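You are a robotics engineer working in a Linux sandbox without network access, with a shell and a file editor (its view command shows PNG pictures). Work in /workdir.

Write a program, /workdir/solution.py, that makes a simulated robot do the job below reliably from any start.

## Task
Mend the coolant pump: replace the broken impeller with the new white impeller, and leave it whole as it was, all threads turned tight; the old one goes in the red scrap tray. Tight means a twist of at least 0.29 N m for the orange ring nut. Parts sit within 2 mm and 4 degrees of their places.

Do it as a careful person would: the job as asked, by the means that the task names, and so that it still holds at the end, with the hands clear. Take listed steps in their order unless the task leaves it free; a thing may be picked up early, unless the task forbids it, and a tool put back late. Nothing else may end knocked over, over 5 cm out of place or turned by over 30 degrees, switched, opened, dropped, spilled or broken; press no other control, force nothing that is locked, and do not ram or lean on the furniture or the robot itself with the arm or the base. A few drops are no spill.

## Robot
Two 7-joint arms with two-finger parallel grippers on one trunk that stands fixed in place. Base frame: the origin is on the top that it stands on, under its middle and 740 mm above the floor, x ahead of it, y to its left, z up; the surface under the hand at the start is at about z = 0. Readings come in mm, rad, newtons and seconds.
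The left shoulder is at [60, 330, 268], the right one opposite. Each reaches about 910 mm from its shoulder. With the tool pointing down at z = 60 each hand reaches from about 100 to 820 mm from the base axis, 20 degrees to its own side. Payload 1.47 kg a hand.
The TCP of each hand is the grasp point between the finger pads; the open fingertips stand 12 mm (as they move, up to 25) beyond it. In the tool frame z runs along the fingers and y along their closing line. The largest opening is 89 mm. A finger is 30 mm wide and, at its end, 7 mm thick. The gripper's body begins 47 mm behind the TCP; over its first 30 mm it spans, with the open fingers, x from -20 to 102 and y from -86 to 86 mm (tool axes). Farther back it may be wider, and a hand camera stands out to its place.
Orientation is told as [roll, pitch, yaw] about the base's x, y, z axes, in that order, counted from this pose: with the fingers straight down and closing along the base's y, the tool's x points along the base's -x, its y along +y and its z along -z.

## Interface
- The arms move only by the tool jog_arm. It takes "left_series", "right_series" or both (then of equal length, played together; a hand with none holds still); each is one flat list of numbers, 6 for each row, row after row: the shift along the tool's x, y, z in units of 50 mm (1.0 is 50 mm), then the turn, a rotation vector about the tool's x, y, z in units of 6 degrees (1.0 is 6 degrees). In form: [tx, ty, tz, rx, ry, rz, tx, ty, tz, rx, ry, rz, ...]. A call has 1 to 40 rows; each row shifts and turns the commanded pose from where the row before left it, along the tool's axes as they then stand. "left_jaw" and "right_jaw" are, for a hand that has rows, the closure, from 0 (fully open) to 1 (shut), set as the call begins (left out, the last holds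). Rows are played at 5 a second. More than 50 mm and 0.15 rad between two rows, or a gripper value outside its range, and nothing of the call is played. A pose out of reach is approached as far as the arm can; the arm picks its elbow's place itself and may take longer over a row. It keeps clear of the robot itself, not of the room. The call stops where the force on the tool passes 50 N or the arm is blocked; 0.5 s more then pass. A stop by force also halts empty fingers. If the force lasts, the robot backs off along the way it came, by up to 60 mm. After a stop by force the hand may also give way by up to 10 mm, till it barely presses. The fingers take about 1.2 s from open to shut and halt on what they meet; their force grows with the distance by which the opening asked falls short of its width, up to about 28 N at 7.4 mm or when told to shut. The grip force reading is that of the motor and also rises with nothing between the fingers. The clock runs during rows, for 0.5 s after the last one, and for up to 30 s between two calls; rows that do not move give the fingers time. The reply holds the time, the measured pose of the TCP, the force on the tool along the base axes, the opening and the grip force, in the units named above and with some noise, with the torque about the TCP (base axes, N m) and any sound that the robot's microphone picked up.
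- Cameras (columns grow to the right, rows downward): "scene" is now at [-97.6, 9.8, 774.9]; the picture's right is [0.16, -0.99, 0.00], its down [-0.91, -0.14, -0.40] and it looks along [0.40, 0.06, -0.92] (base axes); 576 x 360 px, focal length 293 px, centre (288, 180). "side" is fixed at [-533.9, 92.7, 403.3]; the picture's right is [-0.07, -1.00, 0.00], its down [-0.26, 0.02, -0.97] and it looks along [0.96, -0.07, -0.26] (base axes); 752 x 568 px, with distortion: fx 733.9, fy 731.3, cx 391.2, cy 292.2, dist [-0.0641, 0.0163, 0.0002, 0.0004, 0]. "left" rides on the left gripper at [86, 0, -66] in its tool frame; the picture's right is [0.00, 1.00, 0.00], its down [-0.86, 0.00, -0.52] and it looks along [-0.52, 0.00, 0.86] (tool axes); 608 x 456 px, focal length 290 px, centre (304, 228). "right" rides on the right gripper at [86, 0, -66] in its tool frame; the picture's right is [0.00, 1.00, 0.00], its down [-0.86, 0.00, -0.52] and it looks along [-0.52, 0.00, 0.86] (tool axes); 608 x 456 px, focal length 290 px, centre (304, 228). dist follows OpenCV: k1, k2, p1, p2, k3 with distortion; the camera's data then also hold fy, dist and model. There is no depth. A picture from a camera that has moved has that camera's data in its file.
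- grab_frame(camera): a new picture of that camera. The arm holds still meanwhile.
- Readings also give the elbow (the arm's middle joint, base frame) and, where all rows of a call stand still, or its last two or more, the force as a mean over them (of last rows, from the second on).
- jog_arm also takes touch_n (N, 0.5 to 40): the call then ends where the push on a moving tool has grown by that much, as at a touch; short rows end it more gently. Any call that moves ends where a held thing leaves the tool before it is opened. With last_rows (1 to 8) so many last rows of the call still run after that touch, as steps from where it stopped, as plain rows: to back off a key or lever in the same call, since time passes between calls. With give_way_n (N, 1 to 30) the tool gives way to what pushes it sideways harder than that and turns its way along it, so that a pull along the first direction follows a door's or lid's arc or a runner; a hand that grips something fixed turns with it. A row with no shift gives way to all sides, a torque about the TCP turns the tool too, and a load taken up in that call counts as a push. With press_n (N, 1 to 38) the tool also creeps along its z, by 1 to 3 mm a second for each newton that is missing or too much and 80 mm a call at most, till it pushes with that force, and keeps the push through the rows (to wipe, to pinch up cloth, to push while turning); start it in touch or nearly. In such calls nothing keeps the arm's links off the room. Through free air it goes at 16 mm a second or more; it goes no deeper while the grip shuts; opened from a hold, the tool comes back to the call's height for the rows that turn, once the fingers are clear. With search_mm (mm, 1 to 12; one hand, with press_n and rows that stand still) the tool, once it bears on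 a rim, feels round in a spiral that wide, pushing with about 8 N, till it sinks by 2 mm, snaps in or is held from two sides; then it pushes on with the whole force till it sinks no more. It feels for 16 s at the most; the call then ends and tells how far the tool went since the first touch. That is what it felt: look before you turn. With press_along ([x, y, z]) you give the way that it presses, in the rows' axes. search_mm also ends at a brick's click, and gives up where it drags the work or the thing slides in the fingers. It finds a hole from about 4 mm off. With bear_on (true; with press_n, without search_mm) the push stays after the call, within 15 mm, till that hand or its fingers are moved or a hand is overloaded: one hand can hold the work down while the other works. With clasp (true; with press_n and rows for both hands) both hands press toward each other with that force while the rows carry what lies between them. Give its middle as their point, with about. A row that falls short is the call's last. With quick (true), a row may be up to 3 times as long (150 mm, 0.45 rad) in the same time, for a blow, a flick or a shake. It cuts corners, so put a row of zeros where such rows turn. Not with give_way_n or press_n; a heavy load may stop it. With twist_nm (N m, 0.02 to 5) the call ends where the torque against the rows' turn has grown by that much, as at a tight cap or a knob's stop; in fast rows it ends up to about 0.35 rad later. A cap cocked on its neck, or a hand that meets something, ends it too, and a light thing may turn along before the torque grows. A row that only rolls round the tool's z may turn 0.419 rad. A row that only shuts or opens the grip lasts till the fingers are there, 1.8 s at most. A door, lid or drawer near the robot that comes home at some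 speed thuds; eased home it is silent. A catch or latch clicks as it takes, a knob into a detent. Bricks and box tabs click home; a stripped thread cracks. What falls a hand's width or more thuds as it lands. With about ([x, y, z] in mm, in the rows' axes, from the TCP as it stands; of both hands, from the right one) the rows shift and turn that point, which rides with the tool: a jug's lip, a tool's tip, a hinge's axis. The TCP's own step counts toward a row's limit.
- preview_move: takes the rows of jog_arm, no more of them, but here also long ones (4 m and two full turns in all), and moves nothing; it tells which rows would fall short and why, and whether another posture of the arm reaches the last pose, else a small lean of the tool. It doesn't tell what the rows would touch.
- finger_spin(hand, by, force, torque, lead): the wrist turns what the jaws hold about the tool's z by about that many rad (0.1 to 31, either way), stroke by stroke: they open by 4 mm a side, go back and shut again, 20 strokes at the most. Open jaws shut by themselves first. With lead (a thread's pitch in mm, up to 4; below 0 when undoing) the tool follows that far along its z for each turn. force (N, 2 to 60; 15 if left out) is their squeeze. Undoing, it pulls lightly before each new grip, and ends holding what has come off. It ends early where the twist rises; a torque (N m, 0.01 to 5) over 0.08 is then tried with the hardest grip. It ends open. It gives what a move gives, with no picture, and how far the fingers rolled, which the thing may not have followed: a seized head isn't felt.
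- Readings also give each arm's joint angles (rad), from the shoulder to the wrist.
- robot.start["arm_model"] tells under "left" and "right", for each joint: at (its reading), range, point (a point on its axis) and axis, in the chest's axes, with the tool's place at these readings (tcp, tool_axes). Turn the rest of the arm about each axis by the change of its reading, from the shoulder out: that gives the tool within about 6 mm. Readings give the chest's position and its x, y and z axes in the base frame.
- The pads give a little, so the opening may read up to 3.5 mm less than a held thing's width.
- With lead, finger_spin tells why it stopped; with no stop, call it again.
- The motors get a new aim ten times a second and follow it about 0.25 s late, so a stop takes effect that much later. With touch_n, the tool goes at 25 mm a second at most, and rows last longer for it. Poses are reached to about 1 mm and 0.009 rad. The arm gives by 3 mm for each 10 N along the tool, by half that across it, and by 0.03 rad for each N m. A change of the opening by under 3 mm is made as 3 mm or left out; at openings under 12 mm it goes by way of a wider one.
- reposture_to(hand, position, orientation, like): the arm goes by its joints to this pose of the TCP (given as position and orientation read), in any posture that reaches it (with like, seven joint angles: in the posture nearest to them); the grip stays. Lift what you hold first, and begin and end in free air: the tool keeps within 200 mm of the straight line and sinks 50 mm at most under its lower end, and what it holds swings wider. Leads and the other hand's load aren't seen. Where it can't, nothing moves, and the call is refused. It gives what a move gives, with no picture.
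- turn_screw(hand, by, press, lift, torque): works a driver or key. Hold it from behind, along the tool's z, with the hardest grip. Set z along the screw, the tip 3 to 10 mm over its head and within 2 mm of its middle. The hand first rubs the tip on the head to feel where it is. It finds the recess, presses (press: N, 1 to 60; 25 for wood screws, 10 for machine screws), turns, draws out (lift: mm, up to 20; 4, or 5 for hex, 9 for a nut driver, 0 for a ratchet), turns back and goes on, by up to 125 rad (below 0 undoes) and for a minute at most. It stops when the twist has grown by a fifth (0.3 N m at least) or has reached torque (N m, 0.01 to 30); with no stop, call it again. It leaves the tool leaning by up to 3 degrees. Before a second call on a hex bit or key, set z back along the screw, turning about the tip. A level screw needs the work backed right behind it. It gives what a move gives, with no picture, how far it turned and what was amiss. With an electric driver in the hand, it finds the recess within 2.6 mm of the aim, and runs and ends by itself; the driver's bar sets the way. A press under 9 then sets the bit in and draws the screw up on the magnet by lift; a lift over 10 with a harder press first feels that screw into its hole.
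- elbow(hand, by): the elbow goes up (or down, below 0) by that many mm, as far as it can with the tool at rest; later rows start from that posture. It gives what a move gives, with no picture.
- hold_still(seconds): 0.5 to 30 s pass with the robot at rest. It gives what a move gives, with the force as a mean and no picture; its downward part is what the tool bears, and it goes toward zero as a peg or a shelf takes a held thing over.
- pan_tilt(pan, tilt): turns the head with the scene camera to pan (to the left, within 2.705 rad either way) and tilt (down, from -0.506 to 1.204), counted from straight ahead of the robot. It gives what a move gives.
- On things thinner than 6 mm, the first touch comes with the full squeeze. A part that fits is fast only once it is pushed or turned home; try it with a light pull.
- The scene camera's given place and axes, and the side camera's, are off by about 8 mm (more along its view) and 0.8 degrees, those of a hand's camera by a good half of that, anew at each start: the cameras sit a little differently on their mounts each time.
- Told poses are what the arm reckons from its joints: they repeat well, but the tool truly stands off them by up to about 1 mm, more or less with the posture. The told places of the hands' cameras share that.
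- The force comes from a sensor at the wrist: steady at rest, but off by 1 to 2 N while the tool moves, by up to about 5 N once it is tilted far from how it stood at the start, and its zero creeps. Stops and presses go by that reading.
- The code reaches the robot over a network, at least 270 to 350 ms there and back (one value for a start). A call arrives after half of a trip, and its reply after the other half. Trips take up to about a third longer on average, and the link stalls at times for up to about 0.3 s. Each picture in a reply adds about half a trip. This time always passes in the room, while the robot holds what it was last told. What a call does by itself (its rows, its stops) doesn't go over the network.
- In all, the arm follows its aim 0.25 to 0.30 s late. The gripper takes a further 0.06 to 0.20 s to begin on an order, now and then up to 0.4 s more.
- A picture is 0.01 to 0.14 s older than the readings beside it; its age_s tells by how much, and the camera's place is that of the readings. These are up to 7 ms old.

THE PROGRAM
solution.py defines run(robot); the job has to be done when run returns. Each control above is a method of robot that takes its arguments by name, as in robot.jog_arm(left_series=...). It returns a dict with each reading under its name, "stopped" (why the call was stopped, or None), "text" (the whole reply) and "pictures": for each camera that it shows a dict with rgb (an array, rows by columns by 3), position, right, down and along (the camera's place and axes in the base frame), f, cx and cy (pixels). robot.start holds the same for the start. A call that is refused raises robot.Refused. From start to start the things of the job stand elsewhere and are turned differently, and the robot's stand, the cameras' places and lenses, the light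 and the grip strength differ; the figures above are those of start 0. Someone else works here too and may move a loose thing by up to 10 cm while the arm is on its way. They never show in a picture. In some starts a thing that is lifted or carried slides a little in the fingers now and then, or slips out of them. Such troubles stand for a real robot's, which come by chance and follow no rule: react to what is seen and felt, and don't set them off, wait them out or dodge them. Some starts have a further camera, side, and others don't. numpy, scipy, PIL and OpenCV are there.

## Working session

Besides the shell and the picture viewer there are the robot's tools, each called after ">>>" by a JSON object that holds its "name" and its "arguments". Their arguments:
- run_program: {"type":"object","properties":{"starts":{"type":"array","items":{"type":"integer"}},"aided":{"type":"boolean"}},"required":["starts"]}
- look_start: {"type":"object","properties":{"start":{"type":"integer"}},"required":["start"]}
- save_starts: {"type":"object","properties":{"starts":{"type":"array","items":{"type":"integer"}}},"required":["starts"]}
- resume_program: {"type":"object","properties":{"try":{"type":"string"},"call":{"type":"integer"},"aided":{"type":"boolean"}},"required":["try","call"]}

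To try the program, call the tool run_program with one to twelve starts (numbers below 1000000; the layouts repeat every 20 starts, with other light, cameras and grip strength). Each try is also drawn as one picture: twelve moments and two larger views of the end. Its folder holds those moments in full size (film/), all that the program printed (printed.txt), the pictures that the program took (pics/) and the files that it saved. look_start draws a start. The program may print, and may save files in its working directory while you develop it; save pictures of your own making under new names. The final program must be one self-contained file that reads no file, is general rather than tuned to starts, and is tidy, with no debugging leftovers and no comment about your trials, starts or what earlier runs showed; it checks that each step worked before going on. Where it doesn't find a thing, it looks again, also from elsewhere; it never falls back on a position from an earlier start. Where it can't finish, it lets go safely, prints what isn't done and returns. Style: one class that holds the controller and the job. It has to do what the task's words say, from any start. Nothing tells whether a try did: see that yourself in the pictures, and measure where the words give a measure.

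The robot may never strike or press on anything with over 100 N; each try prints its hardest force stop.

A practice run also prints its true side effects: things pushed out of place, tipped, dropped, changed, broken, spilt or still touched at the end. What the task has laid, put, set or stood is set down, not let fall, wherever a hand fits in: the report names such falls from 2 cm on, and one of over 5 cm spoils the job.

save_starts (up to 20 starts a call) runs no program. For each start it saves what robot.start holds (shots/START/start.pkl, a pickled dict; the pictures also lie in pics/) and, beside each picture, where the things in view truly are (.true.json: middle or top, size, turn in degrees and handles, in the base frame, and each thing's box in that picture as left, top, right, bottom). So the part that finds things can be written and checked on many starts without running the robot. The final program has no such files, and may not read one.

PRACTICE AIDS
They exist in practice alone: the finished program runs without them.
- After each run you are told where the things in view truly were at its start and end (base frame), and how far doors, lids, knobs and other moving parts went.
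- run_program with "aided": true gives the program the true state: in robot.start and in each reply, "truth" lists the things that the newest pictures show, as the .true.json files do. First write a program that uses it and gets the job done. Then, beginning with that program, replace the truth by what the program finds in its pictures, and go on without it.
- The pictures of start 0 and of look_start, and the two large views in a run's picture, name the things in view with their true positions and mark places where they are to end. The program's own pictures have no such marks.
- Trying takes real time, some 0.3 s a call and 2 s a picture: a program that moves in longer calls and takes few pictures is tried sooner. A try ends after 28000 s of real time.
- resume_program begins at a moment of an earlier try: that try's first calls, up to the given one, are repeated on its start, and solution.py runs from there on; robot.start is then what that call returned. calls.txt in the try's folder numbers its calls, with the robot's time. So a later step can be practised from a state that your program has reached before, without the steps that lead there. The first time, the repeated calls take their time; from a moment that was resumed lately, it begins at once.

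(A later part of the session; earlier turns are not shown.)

```bash
cd /workdir && sed -n 1,420p dev/main.py
```

```text
"""Mend the coolant pump: open it, swap the broken impeller for the new one, close it tight.

Lengths are in mm and angles in rad. A tool pose is (x, y, z, yaw, lean): the fingers point
down, leaning about their closing line. All parts are round, so a part's pose is the middle
of its foot and its axis.
"""
import itertools
from collections import Counter
from types import SimpleNamespace

import cv2
import numpy as np
from scipy.spatial.transform import Rotation, Slerp

UP = np.array([0.0, 0.0, 1.0])
HANDS = ("left", "right")
FULL_OPENING = 89.0
ROUGH_OPENING = 70.0
CAMERA_PLACE = np.array([86.35, 0.0, -66.25])
CAMERA_AXES = np.array([[0.0, -0.856, -0.517], [1.0, 0.0, 0.0], [0.0, -0.517, 0.856]])
UPRIGHT = np.array([1.3, -0.3, -0.75, 0.95, 0.0, 1.1, 0.0])
CRUISE = 135.0
LEANS = (0.0, -0.27, 0.27, -0.5, 0.5)
MORE_LEANS = (-0.14, 0.14, -0.39, 0.39, -0.65, 0.65, -0.8, 0.8)
PROPPED = (0.45, 0.9, 1.6, 2.6)
PITCH = 2.0
LOOSE = 6.0
TIGHT = 0.36
TRAY_FLOOR = 4.0

# Round shapes, in (radius, height) over the foot.
#   body: the section that hides things; rims: circles that show as edges;
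#   sides: cones, from one circle to another, whose flanks show as edges; belly: the widest place;
#   seat: height of the foot in the pump; gate: how far above that the part may catch on a rim;
#   shank: the stretch that the pads take; tips: how low the fingers may go on the upright part;
#   rests: the tilts at which it comes to rest; sway: from how far off it falls back to one of them;
#   faint: the least agreement with a picture's edges that counts as seeing it.
NUT = dict(
    body=[(26.4, 0.3), (28.8, 0.3), (28.8, 16.5), (27, 17.6), (17.1, 17.6), (17.1, 13.3), (26.4, 13.3)],
    rims=[(26, 0), (29.2, 0), (29, 16.8), (16.87, 17.9), (16.87, 12.9)], sides=[(29.25, 2, 29.25, 16)],
    radius=29, height=18, belly=9, width=57.5, opening=78, seat=111, gate=7, shank=(1, 16), tips=4,
    rests=(0, np.pi / 2, np.pi), sway=0.12, faint=0.52)
COVER = dict(
    body=[(0, 0.3), (19.3, 0.3), (19.3, 6.1), (24.1, 6.1), (24.1, 9.5), (10.8, 9.5), (10.8, 26),
          (11.6, 33), (9.6, 40.6), (0, 40.6)],
    rims=[(8, 0), (19.6, 0), (24.4, 5.8), (24.4, 9.8), (11.1, 9.8), (9.85, 40.9), (8.03, 40.9)],
    sides=[(11.1, 12, 11.1, 24), (12, 33, 9.85, 40.5)],
    radius=24.5, height=41, belly=8, width=22.5, opening=60, seat=114, gate=7, shank=(12, 35), tips=14,
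    rests=(0, 1.99, np.pi), sway=0.55, faint=0.46)
IMPELLER = dict(
    body=[(0, 0.3), (13.5, 0.3), (14, 1.2), (14, 19), (19, 20.3), (19, 21.7), (6.3, 21.7), (6.3, 50),
          (4.2, 52.5), (0, 52.5)],
    rims=[(13.8, 0), (19.35, 22), (4.5, 52.8)], sides=[(14.4, 2, 14.4, 17), (6.57, 31, 6.57, 50)],
    radius=19, height=53, belly=21, width=12.9, opening=50, seat=84, gate=18, shank=(31, 50), tips=38,
    rests=(0, 1.31, 2.11), sway=0.26, faint=0.3)
HOUSING = dict(
    body=[(0, 0), (33, 0), (33, 72), (28, 72), (28, 105), (25, 105), (25, 118), (20.5, 118), (20.5, 101),
          (15, 101), (15, 84), (0, 84)],
    rims=[(20.2, 118.3), (21.9, 119.9), (24.15, 119.9)], sides=[], height=120)


class PumpRepair:
    def __init__(self, robot):
        self.robot = robot
        self.state = robot.start
        self.model = robot.start["arm_model"]
        self.chest = np.array(robot.start["chest position"])
        self.hand = self.turner = self.held = None
        self.shut = self.rough = self.tight = False
        self.leans, self.variety, self.failures = LEANS, 0, 0
        self.dice = np.random.default_rng(0)
        self.mount = {}
        self.pump_seen = {}
        self.parked = {}
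        self.fixtures = {}
        self.pump = self.tray = self.mat = None
        self.nut = SimpleNamespace(name="ring nut", **NUT)
        self.cover = SimpleNamespace(name="inlet cover", **COVER)
        self.old = SimpleNamespace(name="broken impeller", **IMPELLER)
        self.new = SimpleNamespace(name="new impeller", **IMPELLER)
        self.parts = (self.nut, self.cover, self.old, self.new)
        self.housing = SimpleNamespace(name="housing", **HOUSING)
        for shape in (*self.parts, self.housing):
            shape.foot, shape.axis, shape.last, shape.place = None, UP, None, "pump"
            shape.section = np.zeros((600, 200), np.uint8)
            cv2.fillPoly(shape.section, [np.int32(np.array(shape.body) * 4 + (0, 40.5))], 1)
        self.new.place = "bench"

    # ------------------------------------------------------------------ readings and geometry

    def read(self, name, hand=None):
        return np.array(self.state[f"{hand or self.hand}_{name}"], float)

    def tool(self, hand=None):
        """Measured position and axes of a tool."""
        turn = Rotation.from_euler("xyz", self.read("orientation", hand)).as_matrix()
        return self.read("position", hand), turn * (-1, 1, -1)

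    def pose(self):
        position, axes = self.tool()
        return np.r_[position, np.arctan2(-axes[0, 1], axes[1, 1]), np.arctan2(axes[2, 0], -axes[2, 2])]

    @staticmethod
    def axes_of(poses):
        yaw, lean = poses[..., 3], poses[..., 4]
        cy, sy, c, s = np.cos(yaw), np.sin(yaw), np.cos(lean), np.sin(lean)
        rows = [[-c * cy, -sy, -s * cy], [-c * sy, cy, -s * sy], [s, 0 * s, -c]]
        return np.moveaxis(np.array(rows), (0, 1), (-2, -1))

    @staticmethod
    def unit(vectors):
        return vectors / np.maximum(np.linalg.norm(vectors, axis=-1, keepdims=True), 1e-9)

    @staticmethod
    def finger_length(opening):
        """How far the fingertips stand beyond the TCP."""
        return np.interp(opening, [0, 30, 58, 75, 89], [25, 24.5, 21, 17.5, 12.5])

    @staticmethod
    def tilted(tilts, count):
        """Axes at some tilts from the upright, with count headings for each."""
        return [np.array([np.sin(tilt) * np.cos(heading), np.sin(tilt) * np.sin(heading), np.cos(tilt)])
                for tilt in tilts for heading in np.arange(count if np.sin(tilt) > 0.01 else 1) * 2 * np.pi / count]

    @staticmethod
    def resting(part, spot, axis):
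        """The foot of a part that has its middle over spot and its lowest point as high as spot."""
        low = min(height * axis[2] - radius * np.hypot(*axis[:2]) for radius, height in part.rims)
        return spot - np.r_[axis[:2] * part.height / 2, low]

    def fallen(self, part, axis):
        """The axis at which a part comes to rest when it is let go."""
        tilt = min(part.rests, key=lambda rest: abs(rest - np.arccos(np.clip(axis[2], -1, 1))))
        return np.r_[np.sin(tilt) * self.unit(axis[:2]), np.cos(tilt)]

    def ground(self, part, foot, axis):
        """The spot under the middle of a part, as high as its lowest point."""
        return foot - self.resting(part, np.zeros(3), axis)

    def load(self):
        """Foot and axis of the held part."""
        tcp, axes = self.tool()
        return tcp + axes @ self.held.in_hand[0], axes @ self.held.in_hand[1]

    def at_pump(self, spot):
        return np.linalg.norm((spot - self.pump)[:2]) < 30

    def seated(self, part, height):
        """Whether a part stands upright on the pump's axis with its foot at a height."""
        return np.linalg.norm(part.foot - self.pump - height * UP) < 2.2 and part.axis[2] > np.cos(0.06)

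    def in_tray(self, spot):
        x, y = (spot - self.tray)[:2]
        c, s = np.cos(self.tray_angle), np.sin(self.tray_angle)
        return abs(c * x + s * y) < 70 and abs(c * y - s * x) < 50

    # ------------------------------------------------------------------ arm model and clearance

    def chain(self, hand, joints):
        """Tool positions, tool axes, joint points and joint axes for many postures at once."""
        model = self.model[hand]
        turn, shift = np.tile(np.eye(3), (len(joints), 1, 1)), np.tile(self.chest, (len(joints), 1))
        points, axes = [], []
        for point, axis, angle in zip(np.array(model["point"]), self.unit(np.array(model["axis"])),
                                      (joints - model["at"]).T):
            points.append(turn @ point + shift)
            axes.append(turn @ axis)
            turn = turn @ Rotation.from_rotvec(np.outer(angle, axis)).as_matrix()
            shift = points[-1] - turn @ point
        return (turn @ np.array(model["tcp"]) + shift, turn @ np.array(model["tool_axes"]).T,
                np.stack(points, 1), np.stack(axes, 1))

    def follow(self, hand, joints, positions, axes):
        """Postures along many tool paths, moving the joints as little as possible like the arm does."""
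        joints = np.tile(joints, (len(positions), 1))
        postures = []
        for goal, goal_axes in zip(positions.swapaxes(0, 1), axes.swapaxes(0, 1)):
            for _ in range(2):
                tcp, turn, points, hinges = self.chain(hand, joints)
                jacobian = np.concatenate([np.cross(hinges, tcp[:, None] - points) / 1000, hinges], 2)
                twist = 0.5 * np.cross(turn, goal_axes, axis=1).sum(2)
                miss = np.concatenate([(goal - tcp) / 1000, twist], 1)[..., None]
                normal = jacobian.swapaxes(1, 2) @ jacobian + 1e-5 * np.eye(6)
                joints = joints + np.clip(jacobian @ np.linalg.solve(normal, miss), -0.6, 0.6)[..., 0]
            postures.append(joints)
        return np.stack(postures, 1)

    def hand_balls(self, opening, load):
        """Balls (x, y, z, radius) in the tool frame: those of the fingers, their stroke and load, and the rest."""
        tip, half = self.finger_length(opening), opening / 2
        front = [(x, side * (half + 4), tip - 7, 8) for x in (-8, 8) for side in (-1, -0.45, 0.45, 1)]
        if load:
            foot, axis = load.in_hand
            across = np.cross(axis, (0, 1, 0))
            for ahead, aside in ((1, 0), (-1, 0), (0, 1), (0, -1)):
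                spoke = ahead * across + (0, aside, 0)
                front.append((*(foot + 9 * axis + (load.radius - 8) * spoke), 9))
        front += [(0, side * (half + 12), tip - 38, 17) for side in (-1, 1)]
        rest = [(0, side * (half / 2 + 42), -62, 22) for side in (-1, 1)]
        rest += [(86, 0, -66, 22), (58, 0, -98, 15), (-42, 0, -100, 22), (0, 0, -95, 48),
                 (0, 0, -145, 46), (0, 0, -195, 50), (0, 0, -245, 56)]
        return np.array(front), np.array(rest)

    def link_balls(self, hand, points, hinges):
        """Balls round an arm's links, from the shoulder to the wrist."""
        inward = -1 if hand == "left" else 1
        shoulder, upper, elbow, wrist = (points[:, i] for i in (1, 2, 3, 4))
        forearm = self.unit(hinges[:, 4] * np.sum(hinges[:, 4] * (elbow - wrist), 1, keepdims=True))
        balls = [(shoulder + inward * 65 * hinges[:, 1], 62), (0.4 * upper + 0.6 * shoulder, 68),
                 (0.8 * upper + 0.2 * shoulder, 60), (elbow, 65), (elbow - inward * 55 * hinges[:, 3], 62),
                 (wrist + 240 * forearm, 55), (wrist + 160 * forearm, 52), (wrist + 80 * forearm, 55),
                 (wrist, 72)]
        return np.stack([np.c_[centre, np.full(len(centre), radius)] for centre, radius in balls], 1)

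    @staticmethod
    def carry_balls(balls, positions, axes):
        centres = positions[:, None] + balls[:, :3] @ axes.swapaxes(1, 2)
        return np.concatenate([centres, np.broadcast_to(balls[:, 3:], (*centres.shape[:2], 1))], 2)

    @staticmethod
    def block(centre, top, radius=0.0, half=(0.0, 0.0), angle=0.0):
        """An upright block with rounded corners that stands on the bench."""
        return np.array([centre[0], centre[1], angle, half[0], half[1], radius, top])

    @staticmethod
    def gap_to_blocks(balls, blocks):
        gap = np.full(balls.shape[:-1], np.inf)
        for x, y, angle, length, depth, radius, top in blocks:
            dx, dy, c, s = balls[..., 0] - x, balls[..., 1] - y, np.cos(angle), np.sin(angle)
            aside = np.hypot(np.maximum(np.abs(c * dx + s * dy) - length, 0),
                             np.maximum(np.abs(c * dy - s * dx) - depth, 0)) - radius
            above = balls[..., 2] - top
            outside = np.hypot(np.maximum(aside, 0), np.maximum(above, 0))
            gap = np.minimum(gap, outside + np.minimum(np.maximum(aside, above), 0))
        return (gap - balls[..., 3]).min(-1)

    @staticmethod
    def gap_between(balls, others):
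        gap = np.full(len(balls), np.inf)
        for other in np.moveaxis(others, -2, 0):
            apart = balls[..., :3] - other[..., None, :3]
            distance = np.sqrt(np.einsum("...i,...i", apart, apart))
            gap = np.minimum(gap, (distance - balls[..., 3] - other[..., None, 3]).min(-1))
        return gap

    def room_blocks(self, spared=()):
        """What stands on the bench, but for the things named in spared."""
        blocks = [block for name, group in self.fixtures.items() if name not in spared for block in group]
        for part in self.parts:
            if part.foot is not None and part.name not in spared:
                middle = part.foot + part.axis * part.height / 2
                slant = np.hypot(*part.axis[:2])
                top = middle[2] + part.height / 2 * abs(part.axis[2]) + part.radius * slant
                blocks.append(self.block(middle, top, part.radius + 0.15 * part.height * slant))
        return blocks

    def spared(self, spot, part=None):
        """Names of the things that the fingers may come near when they work at a spot."""
        names = ["bench", part.name] if part else ["bench"]
        if self.at_pump(spot):
            names += ["pump"] + [p.name for p in self.parts if p.foot is not None and self.at_pump(p.foot)]
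        return names

    def robot_blocks(self):
        """The foot of the head's mast and the two columns that carry the arms."""
        blocks = [self.block((0, 0), 85, 50), self.block((-8, 0), 112, 28, (55, 0))]
        for hand in HANDS:
            base = self.model[hand]["point"][0]
            blocks += [self.block(base, 12, 66), self.block(base, 320, 50)]
        return blocks

    def clearance(self, hand, postures, opening, spared=()):
        """Least gaps for each posture: to the things on the bench, and to what the arm itself has to shun.

        The arm picks its elbow's place, so its links keep further from the panel than the hand does.
        """
        tcp, axes, points, hinges = self.chain(hand, postures)
        front, rest = (self.carry_balls(b, tcp, axes) for b in self.hand_balls(opening, self.held))
        links = self.link_balls(hand, points, hinges)
        bench = [self.block((0, 0), 0, 5000)]
        loose = [name for name in spared if name not in self.fixtures]
        room = np.minimum(self.gap_to_blocks(np.concatenate([rest, links], 1), self.room_blocks(loose) + bench),
                          2 * self.gap_to_blocks(front, self.room_blocks(spared) + ([] if spared else bench)))

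        other = HANDS[hand == "left"]
        far = self.link_balls(other, *self.chain(other, self.parked[other][None])[2:])[0]
        mast = [(-0.17 * (z - 110), 0, z, 28) for z in range(130, 760, 55)]
        moving = np.concatenate([front, rest, links[:, 3:]], 1)
        own = np.minimum(self.gap_to_blocks(moving, self.robot_blocks()),
                         self.gap_between(moving, np.vstack([far, mast])))
        near_body = self.gap_between(np.concatenate([rest, links[:, -1:]], 1), links[:, :3])
        return room, np.min([own, near_body, self.gap_to_blocks(links, self.fixtures.get("panel", [])) - 70], 0)

    def cramped(self, hand):
        """Whether the panel is within reach of an arm's elbow."""
        elbow_room = np.array([[*self.model[hand]["point"][0][:2], 450, 430]])
        return self.gap_to_blocks(elbow_room, self.fixtures.get("panel", [])) < 0

    def strain(self, hand, joints, paths, opening, spared=(), free=0):
        """Cost of each step of many paths; infinite where the arm cannot or must not go.

        The first `free` steps travel through open air, the rest close in on the spared things.
        """
        postures = self.follow(hand, joints, paths[..., :3], self.axes_of(paths))
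        low, high = np.array(self.model[hand]["range"]).T
        slack = np.minimum(postures - low, high - postures).min(2)
        tcp = self.chain(hand, postures.reshape(-1, 7))[0].reshape(*paths.shape[:2], 3)
        least = min(0.15, np.minimum(joints - low, high - joints).min() - 0.04)
        reached = (slack > least) & (np.linalg.norm(tcp - paths[..., :3], axis=2) < 4) & (postures[..., 3] > 0.6)
        reached = np.logical_and.accumulate(reached, 1)
        cost = np.full(reached.shape, np.inf)
        travelling = np.arange(paths.shape[1]) < free
        room_now, own_now = self.clearance(hand, joints[None], opening, () if free else spared)
        for steps, names in ((reached & travelling, ()), (reached & ~travelling, spared)):
            if steps.any():
                room, own = self.clearance(hand, postures[steps], opening, names)
                tight = np.maximum(1 - room / 40, 0) ** 2 * 6 + np.maximum(1 - own / 60, 0) ** 2 * 6
                clear = (room > np.clip(room_now[0] - 1, 0, 4)) & (own > min(8, own_now[0] - 1))
                cost[steps] = np.where(clear, tight, np.inf)
        return cost + np.maximum(1 - slack / 0.45, 0) * 2

    def routes(self, hand, joints, start, goals, rise, opening, spared, extra=0.0):
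        """Ways from start over to each goal and down onto it, cheapest first, as (cost, path)."""
        share = np.linspace(0, 1, 13)[1:, None]
        paths, effort = [], []
        for (goal, toll), bow, lift in itertools.product(
                zip(goals, np.broadcast_to(extra, len(goals))), (0, -90, 90), (None, 0, 70)):
            away = goal[:2] - start[:2]
            if (bow or lift is None) and np.linalg.norm(away) < 50 or (bow and lift is None):
                continue
            over = goal + (0, 0, rise, 0, 0)
            first, last = start.copy(), goal.copy()
            first[2], last[2] = max(start[2], CRUISE), max(over[2], CRUISE)
            if lift is not None:
                first[2] = last[2] = max(first[2], last[2]) + lift
            level = first + share * (last - first)
            level[:, :2] += bow * np.sin(np.pi * share) * self.unit(away[::-1] * (1, -1))
            level[:, 2] = np.interp(share[:, 0], (0.45, 1) if first[2] > last[2] else (0, 0.55), (first[2], last[2]))
            paths.append(np.vstack([first, level, np.linspace(last, over, 4)[1:], (over + goal) / 2, goal]))
            effort.append(abs(bow) / 150 + (level[:, 2].mean() - over[2]) / 120 + 0.12 * abs(goal[3] - start[3])
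                          + 3 * abs(goal[4]) + toll)
        if not paths:
            return []
        paths = np.array(paths)
        cost = self.strain(hand, joints, paths, opening, spared, free=13)
        cost = cost.max(1) + cost[:, -1] + effort
        return [(cost[i], paths[i]) for i in np.argsort(cost) if np.isfinite(cost[i])]

    # ------------------------------------------------------------------ moving

    def rows_through(self, hand, positions, axes):
        here, here_axes = self.tool(hand)
        positions, axes = np.vstack([here, positions]), np.concatenate([[here_axes], axes])
        shifts = np.einsum("nij,ni->nj", axes[:-1], np.diff(positions, axis=0))
        turns = Rotation.from_matrix(axes[:-1].swapaxes(1, 2) @ axes[1:]).as_rotvec()
        return np.c_[shifts / 50, np.degrees(turns) / 6]

    @staticmethod
    def paced(positions, axes, step):
        """Poses at row spacing along a path, easing in and out."""
        turns = Rotation.from_matrix(axes)
        lengths = np.maximum(np.linalg.norm(np.diff(positions, axis=0), axis=1) / step,
                             (turns[:-1].inv() * turns[1:]).magnitude() / 0.14)
        marks = np.r_[0, np.cumsum(lengths + 1e-6)]
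        count = int(np.ceil(marks[-1])) + 2 if marks[-1] > 0.3 else 1
        speed = np.minimum(np.minimum(np.arange(count), np.arange(count)[::-1]) + 1, 3)
        at = np.minimum(np.cumsum(speed) / speed.sum() * marks[-1], marks[-1])
        return np.transpose([np.interp(at, marks, p) for p in positions.T]), Slerp(marks, turns)(at).as_matrix()

    def play(self, rows, opening=None, **guard):
        """Play rows on the working hand. True if the guard, a touch, twist or search, ended them."""
        for first in range(0, len(rows), 40):
            order = {f"{self.hand}_series": np.ravel(rows[first:first + 40]).tolist(), **guard}
            if opening is not None:
                order[f"{self.hand}_jaw"], self.shut = float(1 - opening / FULL_OPENING), opening == 0
            self.state = self.robot.jog_arm(**order)
            stopped = self.state["stopped"] or ""
            part = self.held
            if part and ("left the tool" in stopped or self.read("grip_width") < (8 if self.rough else part.width - 6)):
                part.last, part.place, self.held = self.load()[0], "astray", None
                raise RuntimeError(f"the {part.name} slipped out of the fingers")
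            if stopped and guard and ("asked" in stopped or "search_mm" in guard):
                return True
            if stopped or "out of reach" in self.state["text"]:
                raise RuntimeError(f"the arm was held up: {stopped or 'out of reach'}")
        return False

    def move(self, *legs, step=40, opening=None, touch=None):
        """Go through legs, each a pose or a path, slowing down between them."""
        here, positions, axes = self.pose(), [], []
        for leg in legs:
            path = np.vstack([here, leg])
            if np.abs(np.diff(path, axis=0)).sum() > 1e-3:
                points, turns = self.paced(path[:, :3], self.axes_of(path), step)
                positions.extend(points)
                axes.extend(turns)
            here = path[-1]
        if not positions:
            return False
        rows = self.rows_through(self.hand, positions, axes)
        return self.play(rows, opening, **({"touch_n": touch} if touch else {}))

    def lifted(self, height):
        return self.pose() + (0, 0, height, 0, 0)

    def grip(self, opening):
        self.play(np.zeros((1, 6)), opening)

    def allowed(self, path):
        """Whether the robot itself finds a path within reach and clear of its own body."""
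        rows = self.rows_through(self.hand, path[:, :3], self.axes_of(path))
        reply = self.robot.preview_move(**{f"{self.hand}_series": rows.ravel().tolist()})
        return "fall short" not in reply["text"]

    def rise_to(self, height):
        """Go straight up to a height, or as near to it as the arm can."""
        for share in (1, 0.6, 0.3):
            goal = self.lifted(share * (height - self.pose()[2]))
            if height > self.pose()[2] and self.allowed(goal[None]):
                self.move(goal, step=25)
```

```bash
cd /workdir && sed -n 420,800p dev/main.py
```

```text
                self.move(goal, step=25)
                return

    def raise_elbow(self):
        """Bring the elbow back up when it has drifted far to one side."""
        _, _, points, _ = self.chain(self.hand, self.read("joint angles")[None])
        shoulder, elbow, wrist = points[0, [1, 3, 4]]
        line = self.unit(wrist - shoulder)
        spoke = elbow - shoulder - line * (line @ (elbow - shoulder))
        gain = np.linalg.norm(spoke) * np.hypot(*line[:2]) - spoke[2]
        if gain > 45 and abs(self.read("joint angles")[6]) < 2.1 and not self.cramped(self.hand):
            self.state = self.robot.elbow(hand=self.hand, by=float(gain - 5))

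    def around(self, yaw):
        return yaw + np.radians(np.arange(-300, 301, 30))

    def travel(self, goals, rise, opening=None, spared=(), extra=0.0):
        """Go to `rise` above the best of the goal poses and return that pose; None if there is no clear way."""
        self.raise_elbow()
        extra = extra + self.dice.uniform(0, self.variety, len(goals))
        width = float(self.read("grip_width")) if opening is None else opening
        routes = self.routes(self.hand, self.read("joint angles"), self.pose(), goals, rise, width, spared, extra)
        refused = []
        for _, path in routes:
            if len(refused) >= 16:
                break
            if sum(np.abs(path[-1, 3:] - end).sum() < 0.1 for end in refused) >= 2:
                continue
            if self.allowed(path):
                self.move(path[0], path[1:13], path[15], opening=opening)
                return path[-1]
            refused.append(path[-1, 3:])
        return None

    def hover(self, height):
        """Go above the pump, with the fingers open if they are empty."""
        goals = np.array([(*self.pump[:2], height, yaw, 0) for yaw in self.around(self.pose()[3])])
        if self.travel(goals, 0, None if self.held else FULL_OPENING) is None:
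            raise RuntimeError("there is no clear way to the pump")

    def swing(self, hand, posture):
        """Take an arm to a posture by its joints, high above the bench."""
        tcp, axes, _, _ = self.chain(hand, posture[None])
        orientation = Rotation.from_matrix(axes[0] * (-1, 1, -1)).as_euler("xyz")
        self.state = self.robot.reposture_to(hand=hand, position=tcp[0].tolist(),
                                             orientation=orientation.tolist(), like=posture.tolist())
        if self.state["stopped"]:
            raise RuntimeError(f"the arm was held up: {self.state['stopped']}")

    def park(self, hand):
        self.swing(hand, UPRIGHT)
        self.parked[hand] = self.read("joint angles", hand)

    def ready(self, hand):
        """A posture with the fingers pointing down well above the bench, towards the pump."""
        away = self.pump[:2] - self.model[hand]["point"][0][:2]
        heading = np.arctan2(away[1], away[0])
        joints = np.array([heading * self.model[hand]["axis"][0][2], -0.45, 0, 2.15, 0, np.pi - 1.7, 0])
        return joints, np.r_[self.chain(hand, joints[None])[0][0], heading + np.pi, 0]

    def withdraw(self, posture):
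        """Take the working hand up to where its arm can swing freely to a posture."""
        self.rise_to(340)
        gaps = self.clearance(self.hand, np.linspace(self.read("joint angles"), posture, 20), FULL_OPENING)[0]
        if gaps.min() < min(gaps[-1], 25):
            self.hover(340)

    def stow(self):
        if self.hand:
            self.withdraw(UPRIGHT)
            self.park(self.hand)
            self.hand = None

    def use(self, hand):
        if hand != self.hand:
            self.stow()
            self.swing(hand, self.ready(hand)[0])
            self.hand = hand
        if hand not in self.mount:
            self.calibrate()
        self.pump = self.housing.foot = self.pump_seen[hand]

    def ease(self, hand, part, foot, axis=UP, place=None, leans=None):
        """What it costs a hand to take a part from some pose on to a place, for each lean that allows it."""
        joints, start = self.ready(hand)
        goals = self.grips(part, foot, axis, start[3], leans)
        routes = self.routes(hand, joints, start, goals, 40, self.gape(part), self.spared(foot, part),
                             2 * self.cramped(hand) + self.tolls(hand, part, foot, axis, goals, place))
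        return {path[-1, 4]: cost for cost, path in routes[::-1]}

    def effort(self, hand, part, place):
        return min(self.ease(hand, part, part.foot, part.axis, place).values(), default=np.inf)

    def tolls(self, hand, part, foot, axis, goals, place):
        """What it costs to go on to a place from each grip; dear if the part has to be left on the bench between."""
        if place and axis[2] < 0.95:
            ways = [self.settings(part, (foot - goal[:3], axis) @ self.axes_of(goal), goal[4], "bench")
                    for goal in goals]
            return np.array([min((cost + 4 * abs(lean) for lean, cost in way), default=40) for way in ways])
        if place in ("pump", "tray"):
            onward = self.ease(hand, part, self.destination(part, place))
            return np.array([onward.get(lean, 20) for lean in goals[:, 4]])
        return 0.0

    def destination(self, part, place):
        if place == "tray":
            return self.tray + TRAY_FLOOR * UP
        return self.pump + (part.seat + (LOOSE if part is self.nut else 0)) * UP

    # ------------------------------------------------------------------ pictures

    def photo(self, camera=None):
        camera = camera or self.hand
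        return self.develop(self.robot.grab_frame(camera=camera)["pictures"][camera], camera)

    def develop(self, picture, camera):
        """A picture with its camera, its edge directions and what the fingers hide."""
        view = SimpleNamespace(
            rgb=picture["rgb"], f=picture["f"], centre=np.array([picture["cx"], picture["cy"]]) - 0.5,
            told=(np.array(picture["position"]), np.c_[picture["right"], picture["down"], picture["along"]]))
        view.eye, view.axes = self.mounted(view, self.mount.get(camera, np.zeros(6)))
        soft = cv2.GaussianBlur(np.sqrt(view.rgb.astype(np.float32) / 255), (0, 0), 0.9)
        view.gx, view.gy = cv2.Sobel(soft, -1, 1, 0) / 8, cv2.Sobel(soft, -1, 0, 1) / 8
        xx, yy, xy = (cv2.GaussianBlur((a * b).sum(2), (0, 0), 0.8)
                      for a, b in ((view.gx, view.gx), (view.gy, view.gy), (view.gx, view.gy)))
        view.noise = max(float(np.sqrt(np.median(xx + yy))), 0.001)
        view.grain = np.dstack([xx - yy, 2 * xy]) / (xx + yy + (2.5 * view.noise) ** 2)[..., None]
        view.hidden = np.ones(view.rgb.shape[:2], np.uint8)
        view.hidden[3:-3, 3:-3] = 0
        if camera in HANDS:
            view.tool_axes = view.told[1] @ CAMERA_AXES.T
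            view.tcp = view.told[0] - view.tool_axes @ CAMERA_PLACE
            self.hide_fingers(view, float(self.read("grip_width", camera)), 3 if camera in self.mount else 31)
        view.grain[view.hidden > 0] = 0
        return view

    def hide_fingers(self, view, opening, margin):
        half, tip = opening / 2, self.finger_length(opening)
        pad = [(15.5, half, half + 8, tip, tip - 20), (15.5, half, half + 13, tip - 20, tip - 45)]
        link = [(18, half + 3, half + 26, tip - 38, tip - 55), (20, half + 6, half + 45, tip - 70, tip - 80)]
        mask = np.zeros_like(view.hidden)
        for side, boxes in itertools.product((-1, 1), (pad, link)):
            corners = np.array([(x, side * y, z) for wide, *span in boxes
                                for x in (-wide, wide) for y in span[:2] for z in span[2:]])
            pixels = self.project(view, view.tcp + corners @ view.tool_axes.T)
            cv2.fillConvexPoly(mask, cv2.convexHull(np.int32(pixels)), 1)
        view.hidden |= cv2.dilate(mask, np.ones((margin, margin), np.uint8))

    @staticmethod
    def mounted(view, offset):
        """Place and axes of a camera that sits off its told ones by a shift and a turn."""
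        eye, axes = view.told
        return eye + axes @ offset[:3], axes @ Rotation.from_rotvec(offset[3:]).as_matrix()

    @staticmethod
    def project(view, points):
        local = (points - view.eye) @ view.axes
        return view.centre + view.f * local[..., :2] / np.maximum(local[..., 2:], 1)

    @staticmethod
    def cast(view, pixels, height):
        """Where the rays through pixels meet a level plane."""
        rays = np.c_[(np.atleast_2d(pixels) - view.centre) / view.f, np.ones(len(np.atleast_2d(pixels)))] @ view.axes.T
        return view.eye + rays * (height - view.eye[2]) / np.minimum(rays[:, 2:], -1e-3)

    @staticmethod
    def sample(image, pixels):
        pixels = pixels.astype(np.float32)
        return cv2.remap(image, pixels[..., 0], pixels[..., 1], cv2.INTER_LINEAR)

    @staticmethod
    def colours(view):
        """Masks of the plain colours of the bench, judged against the white of the table."""
        rgb = cv2.GaussianBlur(view.rgb.astype(np.float32), (0, 0), 0.7) + 1
        pale = (rgb.min(2) > 0.86 * rgb.max(2)) & (rgb.min(2) > 70)
        white = np.median(rgb[pale], 0) if pale.mean() > 0.03 else np.ones(3)
        hue, colour, _ = cv2.split(cv2.cvtColor(np.float32(rgb / white), cv2.COLOR_RGB2HSV))
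        lit = rgb.max(2) > 40
        return SimpleNamespace(
            mat=lit & (hue > 195) & (hue < 222) & (colour > 0.13) & (colour < 0.36),
            blue=lit & (hue > 210) & (hue < 235) & (colour > 0.55),
            red=lit & ((hue < 14) | (hue > 345)) & (colour > 0.16),
            orange=lit & (hue >= 15) & (hue < 38) & (colour > 0.36))

    @staticmethod
    def blobs(mask, least):
        """Connected patches as arrays of pixels, the largest first."""
        _, labels, stats, _ = cv2.connectedComponentsWithStats(mask.astype(np.uint8))
        sizes = stats[1:, cv2.CC_STAT_AREA]
        return [np.argwhere(labels == i + 1)[:, ::-1] for i in np.argsort(-sizes) if sizes[i] >= least]

    # ------------------------------------------------------------------ fitting round shapes

    def outline(self, shape, foot, axis, eye):
        """Points and tangents of a shape's rims and flanks as seen from eye."""
        towards = eye - foot - axis * (axis @ (eye - foot))
        reach = max(np.linalg.norm(towards), 1e-6)
        frame = np.array([towards / reach, np.cross(axis, towards / reach), axis])
        points, tangents = [], []
        for radius, height in shape.rims:
            angle = np.linspace(0, 2 * np.pi, int(14 + 1.5 * radius), endpoint=False)
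            points.append(np.c_[radius * np.cos(angle), radius * np.sin(angle), 0 * angle + height])
            tangents.append(np.c_[-np.sin(angle), np.cos(angle), 0 * angle])
        for (radius, low, last, high), side in itertools.product(shape.sides, (-1, 1)):
            slope, heights = (last - radius) / (high - low), np.arange(low, high + 1, 2.5)
            angle = side * np.arccos(np.clip((radius + slope * (axis @ (eye - foot) - low)) / reach, -1, 1))
            spoke = np.array([np.cos(angle), np.sin(angle), 0])
            points.append(np.outer(radius + slope * (heights - low), spoke) + np.outer(heights, UP))
            tangents.append([UP + slope * spoke] * len(heights))
        return foot + np.vstack(points) @ frame, np.vstack(tangents) @ frame

    def in_sight(self, points, eye, solids):
        """Which points no solid, given as (shape, foot, axis), hides from eye."""
        rays = points[:, None] + self.unit(eye - points)[:, None] * np.arange(1, 75, 1.5)[:, None]
        clear = np.ones(len(points), bool)
        for shape, foot, axis in solids:
            height = (rays - foot) @ axis
            radius = np.sqrt(np.maximum(np.sum((rays - foot) ** 2, 2) - height ** 2, 0))
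            rows, columns = np.clip(height * 4 + 40.5, 0, 599), np.clip(radius * 4 + 0.5, 0, 199)
            clear &= ~shape.section[rows.astype(int), columns.astype(int)].any(1)
        return clear

    def solids(self, but):
        """What stands about and may hide the edges of a shape."""
        return [(s, s.foot, s.axis) for s in (*self.parts, self.housing) if s is not but and s.foot is not None]

    def normals(self, view, points, tangents):
        pixels = self.project(view, points)
        return pixels, self.unit(self.project(view, points + 0.2 * tangents) - pixels)[..., ::-1] * (1, -1)

    def agreement(self, view, shape, foot, axis, shifts=np.zeros((1, 3))):
        """How well the picture's edges run along a shape's outline, up to 1, for many shifts of it."""
        points, tangents = self.outline(shape, foot, axis, view.eye)
        shown = self.in_sight(points, view.eye, [(shape, foot, axis)])
        points, tangents = points[shown], tangents[shown]
        pixels, normals = self.normals(view, points, tangents)
        apart = np.sum((pixels[:, None] - pixels) ** 2, 2) * (np.linalg.norm(foot - view.eye) / view.f) ** 2
        weights = 1 / np.exp(-apart / 8).sum(1)
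        whole = weights.sum()
        beside = [solid for solid in self.solids(shape) if np.linalg.norm((solid[1] - foot)[:2]) < 90]
        shown = self.in_sight(points, view.eye, beside)
        if not shown.any():
            return np.zeros(len(shifts))
        (x, y), weights = normals[shown].T, weights[shown]
        pixels = self.project(view, points[shown] + shifts[:, None])
        wanted = np.c_[x * x - y * y, 2 * x * y] * weights[:, None]
        total = np.einsum("npk,pk->n", self.sample(view.grain, pixels), wanted)
        return total / np.maximum(self.sample(1 - view.hidden, pixels) @ weights, 0.5 * whole)

    def search(self, view, shape, poses, spans, plane=np.eye(3)[:2]):
        """The best (agreement, foot, axis) near some poses.

        spans tells how far to look along the plane's two directions and along the line of sight.
        """
        sight = poses[0][0] - view.eye
        steps = 1.6 * np.linalg.norm(sight) / view.f * np.array([1, 1, 5])
        grid = np.meshgrid(*[np.arange(-int(span / step), int(span / step) + 1) * step
                             for span, step in zip(spans, steps)])
        shifts = np.reshape(grid, (3, -1)).T @ np.vstack([plane, self.unit(sight)])
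        best = (-1, *poses[0])
        for foot, axis in poses:
            scores = np.concatenate([self.agreement(view, shape, foot, axis, shifts[i:i + 20000])
                                     for i in range(0, len(shifts), 20000)])
            if scores.max() > best[0]:
                best = (scores.max(), foot + shifts[scores.argmax()], axis)
        return best

    def nearest_edges(self, view, pixels, normals, reach):
        """Offsets along the normals to the most telling edge near each pixel, and their weights."""
        steps = np.arange(-reach, reach + 0.1, 0.5)
        line = pixels[:, None] + normals[:, None] * steps[:, None]
        gx, gy = self.sample(view.gx, line), self.sample(view.gy, line)
        across = np.linalg.norm(gx * normals[:, None, :1] + gy * normals[:, None, 1:], axis=2)
        square = across ** 2 > 0.8 * (gx ** 2 + gy ** 2).sum(2)
        before, here, after = across[:, :-2], across[:, 1:-1], across[:, 2:]
        peaks = (here >= before) & (here > after) & square[:, 1:-1]
        merit = peaks * np.sqrt(here) * np.exp(-(steps[1:-1] / reach) ** 2)
        pick = np.arange(len(pixels)), merit.argmax(1)
        bend = np.minimum(before[pick] - 2 * here[pick] + after[pick], -1e-9)
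        offsets = steps[1:-1][pick[1]] + peaks[pick] * 0.25 * (before[pick] - after[pick]) / bend
        weights = peaks[pick] * np.minimum(here[pick] / (6 * view.noise), 1)
        return offsets, weights * (self.sample(view.hidden, pixels[:, None])[:, 0] == 0)

    def refine(self, scene, values, spread, start=None, reaches=(4, 3, 2.5, 2, 2)):
        """Fit numbers, known to within spread, so that outlines lie on edges.

        scene(values) lists the sightings as (view, shape, foot, axis).
        """
        prior, values = values, values if start is None else start
        for reach in reaches:
            edges, weights = [], []
            for view, shape, foot, axis in scene(values):
                points, tangents = self.outline(shape, foot, axis, view.eye)
                pixels, normals = self.normals(view, points, tangents)
                offsets, weight = self.nearest_edges(view, pixels, normals, reach)
                edges.append((pixels + normals * offsets[:, None], normals))
                weights.append(weight * self.in_sight(points, view.eye, [(shape, foot, axis), *self.solids(shape)]))

            def misses(trial):
                return np.concatenate([
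                    np.sum((self.project(view, self.outline(*rest, view.eye)[0]) - pixels) * normals, 1)
                    for (view, *rest), (pixels, normals) in zip(scene(trial), edges)])

            miss, change = misses(values), np.zeros(len(values))
            slopes = np.transpose([(misses(values + 1e-3 * nudge) - miss) * 1e3 for nudge in np.diag(spread)])
            for _ in range(6):
                trust = np.concatenate(weights) / (1 + ((miss + slopes @ change) / (reach / 4)) ** 2)
                change = -np.linalg.solve(slopes.T @ (slopes * trust[:, None]) + np.eye(len(values)),
                                          slopes.T @ (trust * miss) + (values - prior) / spread)
            values = values + change * spread
        return values

    def settle(self, views, shape, start, prior, spread, frame=np.eye(3)):
        """Fine fit of one shape to some pictures, from a start pose, as (agreement, foot, axis).

        spread tells how far it may shift along and turn about the frame's axes from its prior pose.
        """
        half = shape.height / 2

        def placed(values):
            axis = Rotation.from_rotvec(frame @ values[3:]).apply(prior[1])
            return prior[0] + frame @ values[:3] + half * (prior[1] - axis), axis

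        shift = start[0] - prior[0] + half * (start[1] - prior[1])
        values = self.refine(lambda v: [(view, shape, *placed(v)) for view in views], np.zeros(6), np.array(spread),
                             np.r_[shift @ frame, np.cross(prior[1], start[1]) @ frame])
        return (np.mean([self.agreement(view, shape, *placed(values)) for view in views]), *placed(values))

    def look_round(self):
        """Pictures of what is under the hand from three sides."""
        low, high = self.free_turn()
        low, views = max(low, high - 4.4), []
        for angle in (low, (high - low) / 2, (high - low) / 2):
            self.roll(angle)
            views.append(self.photo())
        return views

    def calibrate(self):
        """Look at the pump from several sides to learn its axis and how the hand camera is mounted."""
        shapes = [part for part in (self.nut, self.cover) if part.place == "pump"] or [self.housing]
        shape, first = shapes[0], not self.mount
        self.hover(215)
        views = [self.photo()]
        score, foot, _ = self.search(views[0], shape, [(shape.foot, UP)], (35, 35, 0))
        if score < 0.3:
            raise RuntimeError("the pump is not where it seemed to be")
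        if first:
            self.shift_scene(foot - shape.foot)
        self.move((*self.pump[:2], 185, self.pose()[3], 0))
        views += self.look_round()
        sightings = [self.search(view, shape, [(shape.foot, UP)], (18, 18, 10))[1] for view in views]
        lines = np.vstack([np.c_[-view.told[1], np.eye(3)[:, :2]] for view in views])
        wanted = np.concatenate([foot - (0, 0, shape.foot[2]) for foot in sightings])
        guess = np.linalg.lstsq(lines, wanted, rcond=None)[0]

        def scene(values):
            for view in views:
                view.eye, view.axes = self.mounted(view, values[:6])
            return [(view, s, np.r_[values[6 + 2 * i:8 + 2 * i], s.foot[2]], UP)
                    for view in views for i, s in enumerate(shapes)]

        centres = np.tile(guess[3:], len(shapes))
        values = self.refine(scene, np.r_[np.zeros(6), centres], np.r_[[5] * 3, [0.008] * 3, [5] * len(centres)],
                             np.r_[guess[:3], 0, 0, 0, centres], (6, 4, 3, 2.5, 2, 2))
        if min(self.agreement(*sighting)[0] for sighting in scene(values)) < 0.3:
            raise RuntimeError("the hand camera could not be calibrated")
        self.mount[self.hand], self.pump_seen[self.hand] = values[:6], np.r_[values[6:8], 0]
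        if first:
            self.shift_scene(self.pump_seen[self.hand] - self.pump)

    def shift_scene(self, shift):
        """Move all that the scene camera found by its error at the pump."""
        shift = shift * (1, 1, 0)
        self.pump, self.tray, self.mat = self.pump + shift, self.tray + shift, np.float32(self.mat + shift[:2])
        for block in itertools.chain(*self.fixtures.values()):
            block[:2] += shift[:2]
        for shape in (*self.parts, self.housing):
            if shape.foot is not None:
                shape.foot = shape.foot + shift

    # ------------------------------------------------------------------ finding things
```

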